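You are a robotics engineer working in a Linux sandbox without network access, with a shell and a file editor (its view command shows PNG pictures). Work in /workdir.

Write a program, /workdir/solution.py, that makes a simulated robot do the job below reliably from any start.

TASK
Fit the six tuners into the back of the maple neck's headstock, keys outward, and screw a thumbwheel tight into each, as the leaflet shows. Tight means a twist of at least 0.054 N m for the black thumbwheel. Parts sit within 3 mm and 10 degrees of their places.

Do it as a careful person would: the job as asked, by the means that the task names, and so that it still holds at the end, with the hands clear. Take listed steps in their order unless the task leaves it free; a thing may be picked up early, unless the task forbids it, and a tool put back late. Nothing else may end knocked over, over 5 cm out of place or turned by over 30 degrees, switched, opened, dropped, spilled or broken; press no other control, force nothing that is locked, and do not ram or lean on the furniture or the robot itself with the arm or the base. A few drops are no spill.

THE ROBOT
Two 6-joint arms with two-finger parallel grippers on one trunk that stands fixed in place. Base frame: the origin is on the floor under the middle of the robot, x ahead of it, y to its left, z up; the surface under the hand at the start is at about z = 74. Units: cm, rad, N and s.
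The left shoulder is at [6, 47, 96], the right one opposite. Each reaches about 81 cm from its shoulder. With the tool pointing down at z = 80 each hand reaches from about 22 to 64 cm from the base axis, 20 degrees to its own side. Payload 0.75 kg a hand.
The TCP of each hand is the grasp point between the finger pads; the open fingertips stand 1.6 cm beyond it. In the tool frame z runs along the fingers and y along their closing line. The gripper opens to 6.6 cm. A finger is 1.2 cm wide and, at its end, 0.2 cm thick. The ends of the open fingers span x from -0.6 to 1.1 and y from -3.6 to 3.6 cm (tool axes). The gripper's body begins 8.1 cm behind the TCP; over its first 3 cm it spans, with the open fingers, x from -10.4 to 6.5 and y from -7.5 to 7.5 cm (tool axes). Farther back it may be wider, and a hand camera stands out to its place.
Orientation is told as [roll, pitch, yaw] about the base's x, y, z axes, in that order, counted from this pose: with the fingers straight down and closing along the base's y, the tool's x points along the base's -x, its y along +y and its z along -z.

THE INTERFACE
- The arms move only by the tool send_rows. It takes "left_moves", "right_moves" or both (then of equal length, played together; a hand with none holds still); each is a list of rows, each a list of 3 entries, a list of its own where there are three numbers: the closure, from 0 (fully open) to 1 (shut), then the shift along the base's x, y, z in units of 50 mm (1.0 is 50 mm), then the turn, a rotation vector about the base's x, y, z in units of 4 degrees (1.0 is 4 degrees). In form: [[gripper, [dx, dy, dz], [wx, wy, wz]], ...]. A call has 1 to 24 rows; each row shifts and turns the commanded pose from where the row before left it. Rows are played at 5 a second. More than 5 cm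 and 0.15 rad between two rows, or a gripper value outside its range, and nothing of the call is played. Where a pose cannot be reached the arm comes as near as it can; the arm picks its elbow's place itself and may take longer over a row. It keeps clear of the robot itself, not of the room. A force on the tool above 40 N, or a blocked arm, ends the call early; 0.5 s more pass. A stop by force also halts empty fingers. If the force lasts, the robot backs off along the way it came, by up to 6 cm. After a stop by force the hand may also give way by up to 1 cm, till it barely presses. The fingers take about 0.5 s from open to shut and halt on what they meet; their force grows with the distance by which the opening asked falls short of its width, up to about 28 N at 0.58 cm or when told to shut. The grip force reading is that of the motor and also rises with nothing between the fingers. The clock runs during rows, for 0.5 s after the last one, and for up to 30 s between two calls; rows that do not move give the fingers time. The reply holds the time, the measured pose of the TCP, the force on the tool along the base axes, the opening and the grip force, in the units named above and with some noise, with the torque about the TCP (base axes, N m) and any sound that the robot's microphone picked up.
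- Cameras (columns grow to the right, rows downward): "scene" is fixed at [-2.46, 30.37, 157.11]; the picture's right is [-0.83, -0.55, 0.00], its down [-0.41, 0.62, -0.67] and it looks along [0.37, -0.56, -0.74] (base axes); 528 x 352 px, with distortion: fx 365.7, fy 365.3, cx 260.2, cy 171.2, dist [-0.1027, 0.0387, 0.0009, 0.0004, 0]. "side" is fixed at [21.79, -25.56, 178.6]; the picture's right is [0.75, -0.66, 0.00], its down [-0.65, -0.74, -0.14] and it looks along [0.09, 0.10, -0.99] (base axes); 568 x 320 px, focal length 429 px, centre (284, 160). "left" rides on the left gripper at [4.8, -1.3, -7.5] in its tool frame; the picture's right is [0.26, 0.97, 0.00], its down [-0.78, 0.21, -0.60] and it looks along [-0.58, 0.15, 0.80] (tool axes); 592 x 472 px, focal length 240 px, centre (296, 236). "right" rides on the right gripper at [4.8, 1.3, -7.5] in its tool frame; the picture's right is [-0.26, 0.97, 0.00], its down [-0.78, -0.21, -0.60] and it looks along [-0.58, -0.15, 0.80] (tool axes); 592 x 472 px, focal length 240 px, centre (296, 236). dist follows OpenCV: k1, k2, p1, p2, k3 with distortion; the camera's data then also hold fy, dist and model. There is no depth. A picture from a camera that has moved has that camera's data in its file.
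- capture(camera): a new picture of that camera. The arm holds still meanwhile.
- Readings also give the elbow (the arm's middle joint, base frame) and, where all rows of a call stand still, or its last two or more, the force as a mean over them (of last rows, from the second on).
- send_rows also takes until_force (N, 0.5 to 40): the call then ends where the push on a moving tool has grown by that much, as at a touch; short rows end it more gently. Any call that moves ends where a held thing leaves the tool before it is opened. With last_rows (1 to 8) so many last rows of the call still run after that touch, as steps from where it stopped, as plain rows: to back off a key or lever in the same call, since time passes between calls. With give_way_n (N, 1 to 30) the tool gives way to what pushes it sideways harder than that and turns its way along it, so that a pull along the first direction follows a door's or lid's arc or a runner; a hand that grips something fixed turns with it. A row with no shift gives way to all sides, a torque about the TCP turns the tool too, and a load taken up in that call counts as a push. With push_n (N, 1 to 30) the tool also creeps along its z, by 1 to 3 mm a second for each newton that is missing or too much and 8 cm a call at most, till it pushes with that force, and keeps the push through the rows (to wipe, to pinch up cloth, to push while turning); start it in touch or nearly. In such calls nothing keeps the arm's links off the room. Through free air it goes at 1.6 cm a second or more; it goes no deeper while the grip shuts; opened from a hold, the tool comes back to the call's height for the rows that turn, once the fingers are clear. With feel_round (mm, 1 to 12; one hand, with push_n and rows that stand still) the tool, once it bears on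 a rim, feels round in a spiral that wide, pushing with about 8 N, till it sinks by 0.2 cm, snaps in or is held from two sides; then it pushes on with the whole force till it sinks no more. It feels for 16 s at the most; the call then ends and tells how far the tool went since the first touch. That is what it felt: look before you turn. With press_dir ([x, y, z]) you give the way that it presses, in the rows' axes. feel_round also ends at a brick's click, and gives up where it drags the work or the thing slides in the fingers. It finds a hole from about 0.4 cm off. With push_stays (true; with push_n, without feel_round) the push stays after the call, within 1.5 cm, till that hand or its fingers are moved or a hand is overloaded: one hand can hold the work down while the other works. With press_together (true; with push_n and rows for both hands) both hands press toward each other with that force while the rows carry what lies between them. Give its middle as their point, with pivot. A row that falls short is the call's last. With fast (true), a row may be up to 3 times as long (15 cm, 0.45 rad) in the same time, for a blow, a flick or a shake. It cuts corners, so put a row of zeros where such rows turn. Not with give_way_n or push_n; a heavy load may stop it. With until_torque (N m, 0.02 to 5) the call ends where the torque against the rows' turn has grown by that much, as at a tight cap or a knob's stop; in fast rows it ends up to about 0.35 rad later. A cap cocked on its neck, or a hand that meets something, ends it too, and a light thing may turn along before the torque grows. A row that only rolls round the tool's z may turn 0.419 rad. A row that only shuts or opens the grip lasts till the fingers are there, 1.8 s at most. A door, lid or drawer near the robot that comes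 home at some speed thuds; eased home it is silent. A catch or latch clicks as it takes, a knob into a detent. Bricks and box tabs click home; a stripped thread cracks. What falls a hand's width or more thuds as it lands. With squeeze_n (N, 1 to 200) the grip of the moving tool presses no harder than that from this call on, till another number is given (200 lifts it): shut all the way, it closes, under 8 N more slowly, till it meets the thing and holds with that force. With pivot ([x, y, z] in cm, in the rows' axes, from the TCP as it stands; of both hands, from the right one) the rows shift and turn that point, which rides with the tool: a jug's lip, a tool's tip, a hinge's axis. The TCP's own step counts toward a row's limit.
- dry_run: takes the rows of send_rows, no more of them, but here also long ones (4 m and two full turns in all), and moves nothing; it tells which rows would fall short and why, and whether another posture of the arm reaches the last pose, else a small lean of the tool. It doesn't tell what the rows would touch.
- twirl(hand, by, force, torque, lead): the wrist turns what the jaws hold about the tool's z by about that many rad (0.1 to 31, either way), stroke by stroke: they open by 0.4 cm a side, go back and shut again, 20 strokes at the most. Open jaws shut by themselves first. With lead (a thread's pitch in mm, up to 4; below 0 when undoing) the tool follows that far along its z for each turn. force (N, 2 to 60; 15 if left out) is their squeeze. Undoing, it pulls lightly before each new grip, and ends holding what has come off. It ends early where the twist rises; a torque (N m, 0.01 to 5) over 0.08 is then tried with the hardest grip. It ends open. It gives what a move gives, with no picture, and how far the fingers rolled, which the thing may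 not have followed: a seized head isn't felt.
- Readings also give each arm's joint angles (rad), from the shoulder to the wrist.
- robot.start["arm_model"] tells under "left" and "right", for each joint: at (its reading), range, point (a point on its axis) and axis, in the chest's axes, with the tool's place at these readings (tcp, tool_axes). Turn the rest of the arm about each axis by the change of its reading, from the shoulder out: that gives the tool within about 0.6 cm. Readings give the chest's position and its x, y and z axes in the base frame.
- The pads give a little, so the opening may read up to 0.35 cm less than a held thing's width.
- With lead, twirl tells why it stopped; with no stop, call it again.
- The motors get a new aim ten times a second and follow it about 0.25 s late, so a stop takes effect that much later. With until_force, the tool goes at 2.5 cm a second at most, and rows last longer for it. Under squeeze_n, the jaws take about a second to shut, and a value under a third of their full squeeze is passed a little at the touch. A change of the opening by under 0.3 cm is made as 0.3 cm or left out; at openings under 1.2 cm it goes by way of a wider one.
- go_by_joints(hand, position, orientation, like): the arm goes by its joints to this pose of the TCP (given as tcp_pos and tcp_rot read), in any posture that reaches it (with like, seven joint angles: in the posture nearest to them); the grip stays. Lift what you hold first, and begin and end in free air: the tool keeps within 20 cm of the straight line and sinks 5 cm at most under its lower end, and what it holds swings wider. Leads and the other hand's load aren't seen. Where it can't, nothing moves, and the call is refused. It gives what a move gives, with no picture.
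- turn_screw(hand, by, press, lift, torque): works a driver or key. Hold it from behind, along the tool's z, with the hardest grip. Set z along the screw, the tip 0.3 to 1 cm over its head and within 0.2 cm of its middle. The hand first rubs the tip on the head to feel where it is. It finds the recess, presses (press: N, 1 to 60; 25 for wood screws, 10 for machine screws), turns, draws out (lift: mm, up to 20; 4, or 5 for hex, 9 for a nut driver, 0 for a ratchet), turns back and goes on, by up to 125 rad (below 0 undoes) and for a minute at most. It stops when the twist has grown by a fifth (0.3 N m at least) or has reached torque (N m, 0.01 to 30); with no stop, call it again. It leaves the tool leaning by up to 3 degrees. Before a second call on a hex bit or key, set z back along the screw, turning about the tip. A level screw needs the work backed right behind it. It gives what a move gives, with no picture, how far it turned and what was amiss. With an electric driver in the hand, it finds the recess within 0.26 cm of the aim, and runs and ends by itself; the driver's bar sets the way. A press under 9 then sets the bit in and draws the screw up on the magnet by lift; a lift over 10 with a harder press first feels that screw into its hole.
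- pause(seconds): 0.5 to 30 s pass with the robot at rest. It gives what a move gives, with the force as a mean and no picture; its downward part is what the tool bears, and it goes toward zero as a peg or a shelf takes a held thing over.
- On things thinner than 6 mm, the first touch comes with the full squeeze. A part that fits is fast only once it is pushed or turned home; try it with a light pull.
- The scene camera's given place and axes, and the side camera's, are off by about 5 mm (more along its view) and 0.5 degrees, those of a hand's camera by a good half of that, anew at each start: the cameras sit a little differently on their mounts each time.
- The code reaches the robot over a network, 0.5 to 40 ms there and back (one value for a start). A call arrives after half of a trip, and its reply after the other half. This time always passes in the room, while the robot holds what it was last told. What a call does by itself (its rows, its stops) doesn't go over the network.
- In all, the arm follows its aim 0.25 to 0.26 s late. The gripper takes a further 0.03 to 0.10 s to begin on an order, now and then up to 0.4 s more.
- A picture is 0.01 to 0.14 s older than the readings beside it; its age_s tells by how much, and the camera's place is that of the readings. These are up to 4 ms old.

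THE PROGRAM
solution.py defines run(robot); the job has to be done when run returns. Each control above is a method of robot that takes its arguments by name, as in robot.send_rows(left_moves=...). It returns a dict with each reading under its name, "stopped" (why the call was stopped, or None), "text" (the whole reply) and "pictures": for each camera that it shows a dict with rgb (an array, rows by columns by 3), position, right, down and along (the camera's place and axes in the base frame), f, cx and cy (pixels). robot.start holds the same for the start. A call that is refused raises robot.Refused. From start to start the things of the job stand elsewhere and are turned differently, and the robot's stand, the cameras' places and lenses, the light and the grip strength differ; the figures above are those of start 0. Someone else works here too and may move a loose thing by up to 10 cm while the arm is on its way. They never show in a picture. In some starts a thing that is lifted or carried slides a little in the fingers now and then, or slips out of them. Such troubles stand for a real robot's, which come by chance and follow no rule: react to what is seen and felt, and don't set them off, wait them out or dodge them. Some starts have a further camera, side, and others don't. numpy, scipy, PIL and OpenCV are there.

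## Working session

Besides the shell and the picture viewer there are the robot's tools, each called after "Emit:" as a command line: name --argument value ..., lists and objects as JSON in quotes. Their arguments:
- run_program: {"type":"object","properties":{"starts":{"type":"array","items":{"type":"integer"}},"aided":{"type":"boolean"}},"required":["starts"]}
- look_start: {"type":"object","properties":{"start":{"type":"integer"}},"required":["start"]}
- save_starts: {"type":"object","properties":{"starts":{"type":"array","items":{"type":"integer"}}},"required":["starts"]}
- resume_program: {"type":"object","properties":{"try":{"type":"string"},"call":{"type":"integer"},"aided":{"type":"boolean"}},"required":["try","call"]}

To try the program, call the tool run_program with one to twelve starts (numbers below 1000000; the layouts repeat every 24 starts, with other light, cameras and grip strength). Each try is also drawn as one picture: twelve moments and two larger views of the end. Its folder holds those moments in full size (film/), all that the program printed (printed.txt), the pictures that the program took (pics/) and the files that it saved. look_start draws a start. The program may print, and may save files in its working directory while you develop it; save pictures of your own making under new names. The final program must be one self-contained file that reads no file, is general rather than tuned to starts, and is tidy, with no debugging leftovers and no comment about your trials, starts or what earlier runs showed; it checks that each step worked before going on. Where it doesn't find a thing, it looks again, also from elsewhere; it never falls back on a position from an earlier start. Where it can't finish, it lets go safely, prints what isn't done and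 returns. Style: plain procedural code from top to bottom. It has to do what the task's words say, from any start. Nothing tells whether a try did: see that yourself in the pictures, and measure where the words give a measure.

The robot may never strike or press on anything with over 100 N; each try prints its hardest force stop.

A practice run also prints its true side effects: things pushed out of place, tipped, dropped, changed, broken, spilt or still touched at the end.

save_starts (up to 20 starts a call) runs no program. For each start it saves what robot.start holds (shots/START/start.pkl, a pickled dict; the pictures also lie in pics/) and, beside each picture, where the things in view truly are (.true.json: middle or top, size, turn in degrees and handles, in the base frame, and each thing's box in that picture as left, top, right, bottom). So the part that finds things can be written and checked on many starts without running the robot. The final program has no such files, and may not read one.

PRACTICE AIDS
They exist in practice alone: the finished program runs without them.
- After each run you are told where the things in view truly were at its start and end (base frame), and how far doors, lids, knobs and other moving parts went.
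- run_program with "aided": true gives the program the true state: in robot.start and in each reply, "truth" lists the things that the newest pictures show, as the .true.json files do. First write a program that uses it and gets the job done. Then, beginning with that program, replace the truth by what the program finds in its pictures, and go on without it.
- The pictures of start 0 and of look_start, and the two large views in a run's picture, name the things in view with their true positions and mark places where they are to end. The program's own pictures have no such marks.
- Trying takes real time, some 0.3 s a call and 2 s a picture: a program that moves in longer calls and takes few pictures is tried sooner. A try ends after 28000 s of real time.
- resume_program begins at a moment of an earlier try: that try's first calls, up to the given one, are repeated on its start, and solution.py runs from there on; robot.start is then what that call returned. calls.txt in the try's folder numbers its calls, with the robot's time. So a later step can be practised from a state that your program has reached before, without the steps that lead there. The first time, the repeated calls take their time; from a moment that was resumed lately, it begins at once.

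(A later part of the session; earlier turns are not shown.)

```bash
cd /workdir; ls; ls src; wc -l src/*; cat b.sh; cat src/a_head.py; cat src/b_arm.py
```

```text
b.sh
e1.py
e10.py
e11.py
e12.py
e13.py
e2.py
e3.py
e4.py
e5.py
e6.py
e7.py
e8.py
e9.py
lib0.py
lib1.py
lib1_old.py
list.py
mk.py
mod0.py
mont.py
o1.txt
o2.txt
off.py
pics
rs.py
runs
sh.py
sheet.py
shots
sight.pkl
sol.py
solution.py
src
src_v1
start0
t1.py
t10.py
t11.py
t2.py
t20.py
t21.py
t22.py
t23.py
t24.py
t25.py
t26.py
t27.py
t28.py
t29.py
t3.py
t30.py
t31.py
t32.py
t33.py
t34.py
t4.py
t40.py
t41.py
t42.py
t43.py
t44.py
t45.py
t46.py
t47.py
t48.py
t49.py
t5.py
t50.py
t51.py
t52.py
t53.py
t54.py
t6.py
t7.py
t8.py
t9.py
v
vis0.py
a_head.py
b_arm.py
c_cam.py
d_parts.py
e_find.py
f_plan.py
g_look.py
h_work.py
x1.py
x2.py
x3.py
x4.py
x5.py
x6.py
x7.py
z_dev.py
   59 src/a_head.py
  252 src/b_arm.py
  225 src/c_cam.py
   96 src/d_parts.py
  269 src/e_find.py
  171 src/f_plan.py
  107 src/g_look.py
  227 src/h_work.py
   27 src/x1.py
   11 src/x2.py
    8 src/x3.py
   23 src/x4.py
   11 src/x5.py
    6 src/x6.py
   14 src/x7.py
   83 src/z_dev.py
 1589 total
#!/bin/bash
# b.sh exp: dev build
cd /workdir/src; cat [a-h]_*.py z_dev.py $1.py > ../solution.py; cat [a-h]_*.py > ../sol.py
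"""Fit six tuners into a guitar headstock and screw a thumbwheel tight into each.

The right arm does the work, leaning its hand where the headstock lies beyond its
upright reach. Everything is found with the right hand's camera. Lengths are in cm.
"""
from types import SimpleNamespace

import cv2
import numpy as np
from scipy import ndimage
from scipy.optimize import least_squares
from scipy.spatial.transform import Rotation

UP = np.array([0.0, 0.0, 1.0])
TOOL_DOWN = np.diag([-1.0, 1.0, -1.0])

# The arm: links, joint limits, and the lever from each joint to the fingertips.
ELBOW_OFFSET, UPPER_ARM, FOREARM, HAND = 5.955, 30.0, 30.0, 19.97
REACH = 60.2
JOINT_MIN = np.array([-2.9, -1.7, 0.1, -2.95, -1.75, -2.95])
JOINT_MAX = np.array([2.9, 1.22, 3.0, 2.95, 2.1, 2.95])
JOINT_LEVER = np.array([60, 60, 35, 12, 21, 3])

# The hand. Its poses are those of the pinch point, just inside the fingertips.
PINCH = np.array([0.3, 0.0, 1.2])
FULL_OPENING = 6.6
# Sections of a finger in the tool frame: z, least x, greatest x, thickness.
FINGER = np.array([[1.62, -0.19, 0.79, 0.4], [-0.9, -1.12, 1.3, 1.46], [-3.2, -2.0, 1.95, 2.0],
                   [-4.4, -2.45, 3.0, 2.1], [-6.2, -2.8, 3.0, 2.1]])
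# Grids of x, y and z that outline the rest: rail, camera (twice), rear bracket (twice) and motor.
HAND_BODY = (((-2.3, 2.5), np.linspace(-7.5, 7.5, 7), (-8.1,)), ((5.7,), (0.3, 2.3), (-7.4,)),
             ((6.5,), (0.3, 2.3), (-8.5,)), ((-10.4,), (-3, -1, 1, 3), (-9.8,)),
             ((-12,), (-3, -1, 1, 3), (-12.3,)), ((-4, 3.3), (-3, 0, 3), (-10.5, -14, -18)))

# The headstock, in its own frame: x across, y toward the tip, z up from its back.
TABLE_Z = 74.0
FACE_Z = TABLE_Z + 4.6
POST_HOLES = np.array([[2.7 * side, 4.0 * k, 0] for side in (1, -1) for k in (-1, 0, 1)])
PIN_HOLES = POST_HOLES + np.outer(np.sign(POST_HOLES[:, 0]), [0.8, 0, 0]) + [0, 1.05, 0]
ALL_HOLES = np.vstack([POST_HOLES, PIN_HOLES])
HOLE_RADII = np.repeat([0.493, 0.17], 6)
WALL_Y = -56

# The blocks that the parts come in: half length and width, and the level of the top.
BLOCKS = (((8.25, 4), TABLE_Z + 3.2), ((6.6, 4), TABLE_Z + 1.6))
KINDS = ["treble", "bass", "wheel"]

# Heights of a thumbwheel's middle over its tuner's seat: the stem entered, and screwed home.
WHEEL_ENTERED, WHEEL_HOME, PITCH = 1.7, 1.4, 0.1

# Choosing grips: the most lean in degrees, how much wider than a part the fingers open.
MOST_LEAN = 67
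TAKE_GAP, RELEASE_GAP, STROKE_GAP = 1.2, 0.7, 1.1
STOPOVER_COST = 3
SQUEEZE = {"treble": 200, "bass": 200, "wheel": 18}

# Views of one place, as swing from the arm's own heading, lean and distance.
CALIBRATION_VIEWS = ((0, 0, 13), (-40, 20, 13), (-42, 45, 14), (0, 45, 14), (45, 45, 14), (40, 15, 14), (0, 25, 20))
CLOSE_VIEWS = ((42, 25, 13), (0, -5, 13), (-42, 25, 13))


# ---------------------------------------------------------------- geometry

def turn(vector):
    return cv2.Rodrigues(np.asarray(vector, float))[0]


def turn_vector(rot):
    return Rotation.from_matrix(rot).as_rotvec()


def about_y(angle):
    return turn([0, angle, 0])


def about_z(angle):
    return turn([0, 0, angle])


def unit(vectors):
    return vectors / np.linalg.norm(vectors, axis=-1, keepdims=True)


def leaning(heading, lean, flipped=False):
    """Tool axes that lean toward a heading (degrees), the camera underneath unless flipped."""
    rot = about_z(np.radians(heading)) @ about_y(-np.radians(lean)) @ TOOL_DOWN
    return rot @ about_z(np.pi) if flipped else rot


def finger_sections(opening):
    """The corners of both fingers, section by section, about the pinch point."""
    return np.array([[[[x, side * (opening / 2 + y), z] for x, y in ((a, 0), (a, thick), (b, thick), (b, 0))]
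                      for z, a, b, thick in FINGER] for side in (-1, 1)]) - PINCH


def hand_points():
    """Points on the shut hand about the pinch point, and which way along y each goes as it opens."""
    sections = finger_sections(0)
    rings = [sections[:, k] + share * (sections[:, k + 1] - sections[:, k])
             for k, count in enumerate((6, 3, 1, 1)) for share in np.arange(count) / count]
    fingers = np.concatenate(rings, 1)
    body = np.array([[x, y, z] for xs, ys, zs in HAND_BODY for x in xs for y in ys for z in zs]) - PINCH
    return np.vstack([*fingers, body]), np.repeat([-1, 1, 0], [fingers.shape[1]] * 2 + [len(body)])


HAND_POINTS, HAND_SIDES = hand_points()


# ---------------------------------------------------------------- the arm

def forward(arm, q):
    """The pinch point, the tool axes and the Jacobian at these joint angles."""
    rot, point = np.eye(3), arm.shoulder
    axes, points = [], []
    links = ([0, 0, 0], [ELBOW_OFFSET, 0, UPPER_ARM], [0, 0, FOREARM], [0, 0, 0], [0, 0, HAND], PINCH)
    for angle, axis, link in zip(q, (2, 1, 1, 2, 1, 2), links):
        axes.append(rot[:, axis])
        points.append(point)
        rot = rot @ (about_z(angle) if axis == 2 else about_y(angle))
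        point = point + rot @ link
    return point, rot, np.vstack([np.cross(axes, point - np.array(points)).T, np.transpose(axes)])


def inverse(arm, point, rot, roll=0.0):
    """The joint angles for one pose or many, and the distance from shoulder to wrist.

    The elbow is up; of the wrist's two ways, it takes that with the forearm's roll nearer the given one.
    """
    wrist = point - rot @ (PINCH + HAND * UP) - arm.shoulder
    span, upper = np.linalg.norm(wrist, axis=-1), np.hypot(ELBOW_OFFSET, UPPER_ARM)
    crook = np.arctan2(ELBOW_OFFSET, UPPER_ARM)
    bend = np.arccos(np.clip((span ** 2 - upper ** 2 - FOREARM ** 2) / (2 * upper * FOREARM), -1, 1))
    rise = np.arctan2(FOREARM * np.sin(bend), upper + FOREARM * np.cos(bend))
    swing, pitch = np.arctan2(wrist[..., 1], wrist[..., 0]), np.arccos(wrist[..., 2] / span) - rise + bend
    forearm = Rotation.from_euler("ZY", np.stack([swing, pitch], -1).reshape(-1, 2)).as_matrix()
    m = np.swapaxes(forearm.reshape(rot.shape), -1, -2) @ rot
    way = np.where(m[..., 0, 2] * np.cos(roll) + m[..., 1, 2] * np.sin(roll) < 0, -1, 1)
    q = [swing, pitch - bend - crook, bend + crook, np.arctan2(way * m[..., 1, 2], way * m[..., 0, 2]),
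         way * np.arccos(np.clip(m[..., 2, 2], -1, 1)), np.arctan2(way * m[..., 2, 1], -way * m[..., 2, 0])]
    return np.stack(q, -1), span


def joint_path(arm, poses, roll):
    """The joint readings at which the hand truly has these poses, one after the other."""
    path = []
    for point, rot in poses:
        q = inverse(arm, point, rot, roll)[0]
        path.append(q - arm.joint_error)
        roll = q[3]
    return path


def room(arm, point, rot):
    """Roughly how many cm a pose lies within the arm's reach and its joints' limits, and off a straight wrist."""
    q, span = inverse(arm, point, rot)
    spare = np.minimum(q - arm.joint_error - JOINT_MIN, JOINT_MAX - q + arm.joint_error) * [20, 15, 20, 10, 10, 10]
    return np.min([REACH - span, spare.min(-1), 12 * (np.abs(q[..., 4]) - 0.08)], axis=0)


def note_reading(arm, reading):
    rot = Rotation.from_euler("xyz", reading["right_tcp_rot"]).as_matrix() @ TOOL_DOWN
    arm.reading = reading
    arm.q = inverse(arm, reading["right_tcp_pos"] + rot @ PINCH, rot, reading["right_joint angles"][4])[0]
    arm.point, arm.rot, arm.jacobian = forward(arm, arm.q + arm.joint_error)
    arm.opening = reading["right_gripper_width"]


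def tcp_pose(arm, q):
    point, rot, _ = forward(arm, q)
    return point - rot @ PINCH, rot


def softness(q):
    """Where each joint's aim lies from the joint at rest, and how far from there it starts to follow."""
    out = ELBOW_OFFSET * np.cos(q[1]) + UPPER_ARM * np.sin(q[1]) + FOREARM * np.sin(q[1] + q[2])
    return np.array([0, 2 - 0.56 * out, -6, 0, -1.5, 0]) / 1000, np.array([2.2, 5 + 0.32 * out, 3, 2, 2.5, 2.5]) / 1000


def reset_aim(arm):
    """Set the robot's commanded pose afresh, since rows only ever shift it. For free air only."""
    aim = arm.q + softness(arm.q)[0]
    position, rot = tcp_pose(arm, aim)
    orientation = Rotation.from_matrix(rot @ TOOL_DOWN).as_euler("xyz")
    try:
        note_reading(arm, arm.robot.go_by_joints(hand="right", position=position.tolist(), orientation=orientation.tolist(),
                                                 like=np.insert(aim, 2, 0).tolist()))
    except arm.robot.Refused:
        return
    arm.aim, arm.way, arm.doubt = aim, np.zeros(6), 0


def play(arm, aims, opening=None, **options):
    """Send joint aims as rows, with one opening or one for each. False if the robot stopped."""
    if opening is None:
        opening = arm.asked_opening
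    position, rot = tcp_pose(arm, arm.aim)
    rows = []
    for aim, width in zip(aims, np.broadcast_to(opening, len(aims))):
        next_position, next_rot = tcp_pose(arm, aim)
        shift, spin = next_position - position, turn_vector(next_rot @ rot.T)
        count = int(max(np.linalg.norm(shift) / 4.9, np.linalg.norm(spin) / 0.147)) + 1
        row = [float(1 - width / FULL_OPENING), (shift / count / 5).tolist(),
               (spin / count / np.radians(4)).tolist()]
        rows += [row] * count
        position, rot = next_position, next_rot
    arm.aim, arm.asked_opening = np.array(aims[-1]), width
    for first in range(0, len(rows), 24):
        note_reading(arm, arm.robot.send_rows(right_moves=rows[first:first + 24], **options))
        arm.doubt += 0.025
        if arm.reading["stopped"] or "commanded pose" in arm.reading["text"]:
            arm.aim, arm.way, arm.doubt = arm.q, np.zeros(6), 1
            return False
    return True


def led(arm, path):
    """Aims that take up each joint's friction, lead it along a path, and then ease the shoulder."""
    aims, last, lead = [], arm.q, arm.aim - arm.q
    for q in path:
        sag, play_ = softness(q)
        moving = np.clip(np.abs(q - last) / 0.002, 0, 1)
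        arm.way = np.where(moving > 0.5, np.sign(q - last), arm.way)
        before, lead = lead, lead + moving * (sag + play_ * np.sign(q - last) - lead)
        aims += [last + lead] * int(abs(lead[1] - before[1]) > 0.01 > abs(q[1] - last[1]) / 4) + [q + lead]
        last = q
    eased = aims[-1].copy()
    eased[1] = last[1] + sag[1]
    return aims + [aims[-1], eased]


def straight(arm, point, rot, step):
    spin = turn_vector(rot @ arm.rot.T)
    count = int(max(np.linalg.norm(point - arm.point) / step, np.linalg.norm(spin) / 0.12)) + 1
    return joint_path(arm, [(arm.point + share * (point - arm.point), turn(share * spin) @ arm.rot)
                            for share in np.arange(1, count + 1) / count], arm.q[3])


def glide(arm, point, rot=None, step=0.5):
    """A short straight move."""
    return play(arm, led(arm, straight(arm, point, arm.rot if rot is None else rot, step)))


def travel(arm, point, rot, opening=None):
    """Go to a pose by way of the free air above the parts."""
    floor = FACE_Z + (3.8 if arm.held is None else 7)
    if arm.doubt >= 1:
        if arm.point[2] < floor - 0.5:
            glide(arm, np.r_[arm.point[:2], floor + 0.5], step=1.5)
        reset_aim(arm)
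    begin, end = (np.r_[p[:2], max(p[2], floor)] for p in (arm.point, point))
    path = straight(arm, begin, arm.rot, 1.5) if begin[2] > arm.point[2] else []
    kept = len(path)
    first, last = joints_for(arm, begin, arm.rot), joints_for(arm, end, rot)
    count = int(np.max(np.abs(last - first) / [0.07, 0.08, 0.14, 0.2, 0.13, 0.2])) + 2
    for share in np.arange(1, count + 1) / count:
        q = first + share * (last - first)
        here, axes, _ = forward(arm, q + arm.joint_error)
        dip = max(floor - here[2], FACE_Z + 3 - here[2] - (HAND_POINTS @ axes[2]).min(), 0)
        path.append(q - [0, dip / 45 * (share < 1), 0, 0, 0, 0])
    count = int(np.ceil((end[2] - point[2]) / 1.5))
    path += [joints_for(arm, end + (point - end) * (k + 1) / count, rot) for k in range(count)]
    aims = led(arm, path)
    return play(arm, aims, [arm.asked_opening if k <= kept or opening is None else opening for k in range(len(aims))])


def nudge(arm, point, rot):
    """A fine step. The shoulder has the most friction, so it rests where the others can do the work."""
    weight = np.array([1, 1, 1, 3, 3, 3])
    jacobian = arm.jacobian * weight[:, None] * [1, 0, 1, 1, 1, 1]
    error = np.r_[point - arm.point, turn_vector(rot @ arm.rot.T)] * weight
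    step = np.linalg.solve(jacobian.T @ jacobian + 0.3 * np.eye(6), jacobian.T @ error)
    if np.linalg.norm(error - jacobian @ step) > 0.08:
        return glide(arm, point, rot)
    sag, play_ = softness(arm.q)
    way = np.sign(step) * (np.abs(step) * JOINT_LEVER > 0.02)
    lead = arm.aim - arm.q + play_ * (way - arm.way) * np.abs(way) * 0.75
    lead[1] = arm.aim[1] - arm.q[1]
    arm.way = np.where(way == 0, arm.way, way)
    return play(arm, [arm.q + lead + 0.9 * step * np.abs(way)] * 2)


def settle(arm, point, rot, across=0.08, upright=0.15, tries=6):
    """Nudge until the hand is within these distances of a place. False if the robot stopped."""
    for _ in range(tries):
        error = point - arm.point
        if np.linalg.norm(error[:2]) < across and abs(error[2]) < upright:
            break
        if not nudge(arm, point, rot):
            return False
    return True


def grip(arm, opening, **options):
    return play(arm, [arm.aim] * 2, opening, **options)


def take_arm(robot):
    """Park the left hand out of the way and take charge of the right arm."""
    start = robot.start
    shoulder = np.add(start["arm_model"]["right"]["point"][1], np.round(start["chest position"], 1))
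    arm = SimpleNamespace(robot=robot, shoulder=shoulder, joint_error=np.zeros(6), way=np.zeros(6),
                          asked_opening=FULL_OPENING, doubt=1, held=None)
    note_reading(arm, start)
    arm.aim = arm.q
    picture = start["pictures"]["right"]
    arm.given_mount = ((picture["position"] - arm.point) @ arm.rot, arm.rot.T @ camera_axes(picture))
    arm.mount = arm.given_mount
    shift = (np.array([28, 30, 108]) - start["left_tcp_pos"]) / 5
    count = int(np.linalg.norm(shift) / 0.9) + 1
    robot.send_rows(left_moves=[[0, (shift / count).tolist(), [0, 0, 0]]] * count)
    return arm
```

```bash
cd /workdir; cat src/c_cam.py; cat src/d_parts.py
```

```text
# ---------------------------------------------------------------- the hand's camera

def camera_axes(picture):
    axes = np.transpose([picture["right"], picture["down"], picture["along"]])
    return Rotation.from_matrix(axes).as_matrix()


def place_view(arm, view):
    """Work out where the camera was, and which pixels the fingers leave free."""
    view.point, view.rot, _ = forward(arm, view.q + arm.joint_error)
    view.position, view.axes = view.point + view.rot @ arm.mount[0], view.rot @ arm.mount[1]
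    free = np.zeros(view.rgb.shape[:2], np.uint8)
    free[:360] = 1
    sections = finger_sections(view.opening)
    for piece in np.concatenate([sections[:, :-1], sections[:, 1:]], 2).reshape(-1, 8, 3):
        pixels = project(view, view.point + piece @ view.rot.T)
        cv2.fillConvexPoly(free, cv2.convexHull(np.int32(pixels.round())), 0)
    view.free = np.float32(cv2.erode(free, np.ones((5, 5), np.uint8), borderValue=0))


def snap(arm):
    picture = arm.robot.capture(camera="right")["pictures"]["right"]
    rot = camera_axes(picture) @ arm.given_mount[1].T
    rgb = cv2.GaussianBlur(picture["rgb"].astype(np.float32), (0, 0), 0.6)
    view = SimpleNamespace(
        rgb=rgb, tone=np.log(rgb + 25), corners=None, focal=picture["f"], opening=arm.opening,
        centre=np.array([picture["cx"], picture["cy"]]) - 0.5,
        q=inverse(arm, picture["position"] - rot @ arm.given_mount[0], rot)[0])
    place_view(arm, view)
    return view


def project(view, points):
    local = (points - view.position) @ view.axes
    return local[..., :2] / np.maximum(local[..., 2:], 0.1) * view.focal + view.centre


def on_level(view, pixels, z):
    """Where the rays through pixels meet the level z."""
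    flat = (np.asarray(pixels) - view.centre) / view.focal
    rays = np.concatenate([flat, np.ones(flat.shape[:-1] + (1,))], -1) @ view.axes.T
    return view.position + rays * (z - view.position[2]) / np.minimum(rays[..., 2:], -1e-3)


def sample(image, pixels):
    """The image's values at pixels, interpolated."""
    flat = np.float32(pixels).reshape(-1, pixels.shape[-2], 2)
    values = cv2.remap(image, flat, None, cv2.INTER_LINEAR, borderMode=cv2.BORDER_REPLICATE)
    return values.reshape(pixels.shape[:-1] + image.shape[2:])


def bearing(arm, point):
    return np.degrees(np.arctan2(*(point - arm.shoulder)[1::-1]))


def viewing_pose(arm, target, distance, heading, lean):
    """The least leaning pose in reach that shows a target in the picture's free upper half."""
    for more in range(0, 80, 4):
        rot = leaning(heading, min(lean + more, 48))
        ray = rot @ arm.mount[1] @ unit(np.array([0, -0.45, 1]))
        point = target - rot @ arm.mount[0] - ray * (distance + max(lean + more - 48, 0) / 2)
        point = point + ray * max(FACE_Z + 3.8 - point[2], 0) / ray[2]
        if room(arm, point, rot) > 0:
            break
    return point, rot


def look_at(arm, target, distance, swing=0, lean=-5):
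    """Take a picture of a place, from a heading that differs by swing from the arm's own."""
    travel(arm, *viewing_pose(arm, target, distance, bearing(arm, target) + swing, lean), FULL_OPENING)
    return snap(arm)


def finger_edges(opening):
    """Points on the fingers' outlines in the tool frame, and the edges' directions there."""
    near = np.array([0.768, opening / 2 + 0.009, 1.612]) - PINCH
    far = np.array([-0.173, opening / 2 + 0.009, 1.623]) - PINCH
    outer = near + [0, 0.38, 0]
    edges = ((far, near, 8), (far + [-1.274, 0.36, -3.5], far, 16), (outer, outer + [0.51, 1.06, -2.5], 16))
    points, ways = [], []
    for side in (-1, 1):
        for a, b, count in edges:
            points.append((a + (b - a) * np.linspace(0.12, 0.88, count)[:, None]) * [1, side, 1])
            ways.append(np.tile((b - a) * [side, 1, side], (count, 1)))
    return np.vstack(points), np.vstack(ways)


def rising_edges(gray, pixels, normals, reach):
    """How far along each normal the steepest step from dark to light lies, and its strength."""
    steps = np.arange(-reach - 1.5, reach + 1.51, 0.25)
    values = sample(gray, pixels[:, None] + steps[:, None] * normals[:, None])
    slope = ndimage.gaussian_filter1d(values, 2, axis=1, order=1)
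    rows, best = np.arange(len(pixels)), slope[:, 6:-6].argmax(1) + 6
    a, b, c = (slope[rows, best + k] for k in (-1, 0, 1))
    offset = steps[best] + 0.25 * np.clip(0.5 * (a - c) / np.minimum(a - 2 * b + c, -1e-6), -1, 1)
    return offset, b / (values[rows, best] + 10)


def calibrate_mount(arm, views):
    """Find where the camera truly sits from the outlines of the fingers."""
    mount, axes = arm.mount
    for reach in (14, 8, 4, 2, 2):
        seen = []
        for view in views:
            eye = SimpleNamespace(position=mount, axes=axes, focal=view.focal, centre=view.centre)
            points, ways = finger_edges(view.opening)
            pixels = project(eye, points)
            normals = unit(project(eye, points + 0.01 * ways) - pixels)[:, ::-1] * [1, -1]
            offset, strength = rising_edges(view.rgb.mean(2), pixels, normals, reach)
            good = strength > 0.012
            seen.append((points[good], (pixels + offset[:, None] * normals)[good], normals[good]))
        points, pixels, normals = (np.vstack(part) for part in zip(*seen))

        def misfit(position):
            eye.position = position
            return np.r_[((project(eye, points) - pixels) * normals).sum(1), position - arm.given_mount[0]]

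        mount = least_squares(misfit, mount, loss="soft_l1", f_scale=0.4).x
    arm.mount = arm.finger_mount = (mount, axes)


# ---------------------------------------------------------------- the headstock

def hole_rims(view):
    """The rims of the dark round holes in light wood, as rings of pixels."""
    red = np.ascontiguousarray(view.rgb[..., 0])
    around = cv2.morphologyEx(red, cv2.MORPH_CLOSE, np.ones((45, 45), np.uint8))
    angles = np.linspace(0, 2 * np.pi, 24, endpoint=False)
    circle, steps = np.c_[np.cos(angles), np.sin(angles)], np.arange(-2.5, 3.6, 0.25)
    rims = []
    for share in (0.45, 0.6, 0.72):
        count, labels, stats, middles = cv2.connectedComponentsWithStats(np.uint8(red < share * around))
        for k in range(1, count):
            x, y, w, h, area = stats[k]
            if not 4 <= area <= 2500 or min(x, y, red.shape[1] - x - w, red.shape[0] - y - h) < 3:
                continue
            if any(np.linalg.norm(middles[k] - rim.mean(0)) < 3 + 0.3 * area ** 0.5 for rim in rims):
                continue
            spread = np.cov(np.nonzero(labels[y:y + h, x:x + w].T == k)) + np.eye(2) / 12
            variance, axes = np.linalg.eigh(spread)
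            radii = 2 * np.sqrt(variance)
            if area < 0.85 * np.pi * radii.prod() or radii[0] < 0.25 * radii[1]:
                continue
            ring, normals = middles[k] + (circle * radii) @ axes.T, unit((circle / radii) @ axes.T)
            colours = sample(view.rgb, ring[:, None] + steps[:, None] * normals[:, None])
            r, g, b = colours[:, -1].T
            if np.mean((r > 1.15 * g) & (r > 1.5 * b)) < 0.9:
                continue
            rim = []
            for pixel, normal, values in zip(ring, normals, colours[..., 0]):
                half = (values.min() + values[-3:].mean()) / 2
                dark = np.nonzero(values < half)[0]
                if len(dark) and dark[-1] < len(steps) - 1:
                    j = dark[-1]
                    rim.append(pixel + normal * np.interp(half, values[j:j + 2], steps[j:j + 2]))
            if len(rim) > 20:
                rims.append(np.array(rim))
    return rims


def circle_through(points):
    """Middle and radius of the level circle nearest to points."""
    flat = points[:, :2]
    a, b, c = np.linalg.lstsq(np.c_[2 * flat, np.ones(len(flat))], (flat ** 2).sum(1), rcond=None)[0]
    return np.array([a, b, np.sqrt(max(c + a * a + b * b, 0))])


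def camera_over_headstock(view):
    """The camera's pose in the headstock's frame, from its pattern of holes; None if not seen."""
    rims = hole_rims(view)
    if len(rims) < 7:
        return None
    circles = np.array([circle_through(on_level(view, rim, FACE_Z)) for rim in rims])
    alike = np.abs(circles[:, 2:] / HOLE_RADII - 1) < 0.4
    guesses = []
    for yaw in np.radians(np.arange(-24, 25, 6)):
        pattern = (ALL_HOLES @ about_z(yaw).T)[:, :2]
        for k, j in zip(*np.nonzero(alike[:, :6])):
            origin = circles[k, :2] - pattern[j]
            gaps = np.linalg.norm(circles[:, None, :2] - origin - pattern, axis=2) + 9 * ~alike
            guesses.append((np.minimum(gaps.min(0), 1).sum(), yaw, origin, gaps))
    if not guesses:
        return None
    _, yaw, origin, gaps = min(guesses, key=lambda guess: guess[0])
    pairs = [(rims[gaps[:, j].argmin()], j) for j in range(12) if gaps[:, j].min() < 1]
    if len(pairs) < 7 or sum(j < 6 for _, j in pairs) < 5:
        return None
    position, axes = (view.position - np.r_[origin, FACE_Z]) @ about_z(yaw), about_z(-yaw) @ view.axes
    eye = SimpleNamespace(focal=view.focal, centre=view.centre)

    def misfit(change):
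        eye.position, eye.axes = position + change[:3], turn(change[3:]) @ axes
        return np.ravel([(circle_through(on_level(eye, rim, 0)) - np.r_[ALL_HOLES[j, :2], HOLE_RADII[j]])
                         * [1, 1, 0.3] * view.focal / np.linalg.norm(ALL_HOLES[j] - position) for rim, j in pairs])

    fit = least_squares(misfit, np.zeros(6), loss="soft_l1", f_scale=0.2)
    return (eye.position, eye.axes) if np.std(misfit(fit.x)) < 0.25 else None
def calibrate(arm, sightings):
    """Fit the joints' errors and the camera's tilt so that all sightings of the headstock agree.

    Returns the headstock's pose.
    """
    mount, axes = arm.finger_mount

    def misfit(x):
        errors = [x[:6] / 0.05, x[6:9] / 0.005, x[9:12] / 0.03, x[14:] / 0.01]
        for view, (position, rot) in sightings:
            point, tool, _ = forward(arm, view.q + x[:6])
            tool = tool @ turn(x[6:9])
            seen = np.r_[x[12:14], FACE_Z] + about_z(x[14]) @ position
            errors += [(point + tool @ (mount + x[9:12]) - seen) / 0.05,
                       turn_vector(tool @ axes @ (about_z(x[14]) @ rot).T) / 0.003]
        return np.concatenate(errors)

    view, (position, _) = sightings[0]
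    guess = np.r_[np.zeros(12), (view.position - position)[:2], 0]
    x = least_squares(misfit, guess, loss="soft_l1", f_scale=2).x
    arm.joint_error = x[:6]
    arm.mount = (turn(x[6:9]) @ (mount + x[9:12]), turn(x[6:9]) @ axes)
    note_reading(arm, arm.reading)
    return SimpleNamespace(point=np.r_[x[12:14], FACE_Z], rot=about_z(x[14]))


# ---------------------------------------------------------------- the parts' shapes

def cone(*rings, middle=(0, 0)):
    """Corner points of a round piece along z, from pairs of radius and height."""
    angles = np.linspace(0, 2 * np.pi, 24, endpoint=False)
    return np.vstack([np.c_[middle[0] + r * np.cos(angles), middle[1] + r * np.sin(angles), np.full(24, z)]
                      for r, z in rings])


def rounded_box(low, high, radius):
    ways = np.array([way for way in np.ndindex(5, 5, 5) if way != (2, 2, 2)]) - 2.0
    ways = ways[(ways != 0).all(1) | (np.abs(ways).max(1) == 2)]
    corners = [np.where(ways + tie > 0, np.subtract(high, radius), np.add(low, radius))
               for tie in np.array(list(np.ndindex(2, 2, 2))) - 0.5]
    return np.unique(np.vstack([corner + radius * unit(ways) for corner in corners]), axis=0)


def tuner_pieces(side):
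    """Key, drum, gear box, collar, shaft, bushing, post and pin. The origin is the middle of the
    face that rests on the wood; z points to the dome, and y to the key on the treble side."""
    pieces = [rounded_box([-1.84, 2.3, 0.13], [-0.02, 3.9, 0.83], 0.32),
              cone((0.94, 0), (0.94, 1.02), (0.37, 1.4)),
              rounded_box([-1.32, -0.72, 0], [-0.6, 1.45, 0.92], 0.1),
              cone((0.37, 1.45), (0.37, 1.7), middle=(-0.93, 0.48))[:, [0, 2, 1]],
              cone((0.19, 1.7), (0.19, 2.3), middle=(-0.93, 0.48))[:, [0, 2, 1]],
              cone((0.47, 0), (0.47, -0.87)),
              cone((0.26, 0), (0.26, -2.55)),
              cone((0.12, 0), (0.12, -0.37), middle=(-1.03, 0.82))]
    return [piece * [1, side, 1] for piece in pieces]


PIECES = {"treble": tuner_pieces(1), "bass": tuner_pieces(-1),
          "wheel": [cone((0.93, 0.14), (0.93, 0.75), (0.85, 0.8)), cone((0.19, 0.14), (0.19, -0.8))]}
# The directions of their own that point upward when parts lie loose.
TUNER_RESTS = [(0.987, 0.163, 0), (0.92, 0.115, 0.39), (-0.965, -0.26, 0), (-0.93, -0.28, 0.25),
               (0.07, -0.13, -0.99), (0.5, 0.045, -0.865), (-0.49, -0.21, -0.84), (0.35, 0.935, 0),
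               (0, -0.63, 0.78)]
RESTS = {"treble": TUNER_RESTS, "bass": TUNER_RESTS, "wheel": [(0, 0, 1), (1, 0, 0), (0.76, 0, 0.65), (0, 0, -1)]}
STOPOVER_RESTS = {"treble": TUNER_RESTS[0:3:2], "bass": TUNER_RESTS[0:3:2], "wheel": RESTS["wheel"][1:3]}


def new_part(kind, point, rot, sunk=False, score=0.0):
    """A part at a pose; a sunk one has its post or stem hidden in a hole."""
    return SimpleNamespace(kind=kind, point=np.array(point, float), rot=rot, sunk=sunk, score=score)


def shown_pieces(part):
    return PIECES[part.kind][:(1 if part.kind == "wheel" else 5) if part.sunk else None]


def middle_of(part):
    return part.point + part.rot @ [0, 0, 0.45]


def resting(kind, up, level):
    """A part that lies on a level with this direction of its own upward."""
    up = unit(np.multiply(up, [1, -1 if kind == "bass" else 1, 1.0]))
    rot = Rotation.align_vectors([UP], [up])[0].as_matrix()
    return new_part(kind, [0, 0, level - (np.vstack(PIECES[kind]) @ up).min()], rot)


def across(along):
    """Two axes square to a direction, and that direction, as columns."""
    along = unit(along)
    right = unit(np.cross(along, np.eye(3)[np.abs(along).argmin()]))
    return np.transpose([right, np.cross(along, right), along])


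def outline(pieces, eye, spacing):
    """Points on the outline of convex pieces as seen from an eye, and their outward normals."""
    axes = across(-eye)

    def flat(points):
        local = (points - eye) @ axes
        return local[:, :2] / local[:, 2:] * np.linalg.norm(eye)

    hulls, points, normals, owners = [], [], [], []
    for k, piece in enumerate(pieces):
        corners = piece[cv2.convexHull(np.float32(flat(piece)), returnPoints=False)[:, 0]]
        corners = np.vstack([corners, corners[:1]])
        hulls.append(flat(corners))
        lengths = np.r_[0, np.cumsum(np.linalg.norm(np.diff(hulls[k], axis=0), axis=1))]
        marks = np.arange(spacing / 2, lengths[-1], spacing)
        edge = np.searchsorted(lengths, marks) - 1
        ways = corners[edge + 1] - corners[edge]
        points.append(corners[edge] + ways * ((marks - lengths[edge]) / np.diff(lengths)[edge])[:, None])
        normals.append(unit(np.cross(ways, points[k] - eye)))
        owners += [k] * len(marks)
    points, normals, owners = np.vstack(points), np.vstack(normals), np.array(owners)
    beside, free = flat(points + 0.12 * normals), np.ones(len(points), bool)
    for k, hull in enumerate(hulls):
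        ways, gaps = np.diff(hull, axis=0), beside[:, None] - hull[:-1]
        free &= (owners == k) | (ways[:, 0] * gaps[..., 1] < ways[:, 1] * gaps[..., 0]).any(1)
    return points[free], normals[free]
```

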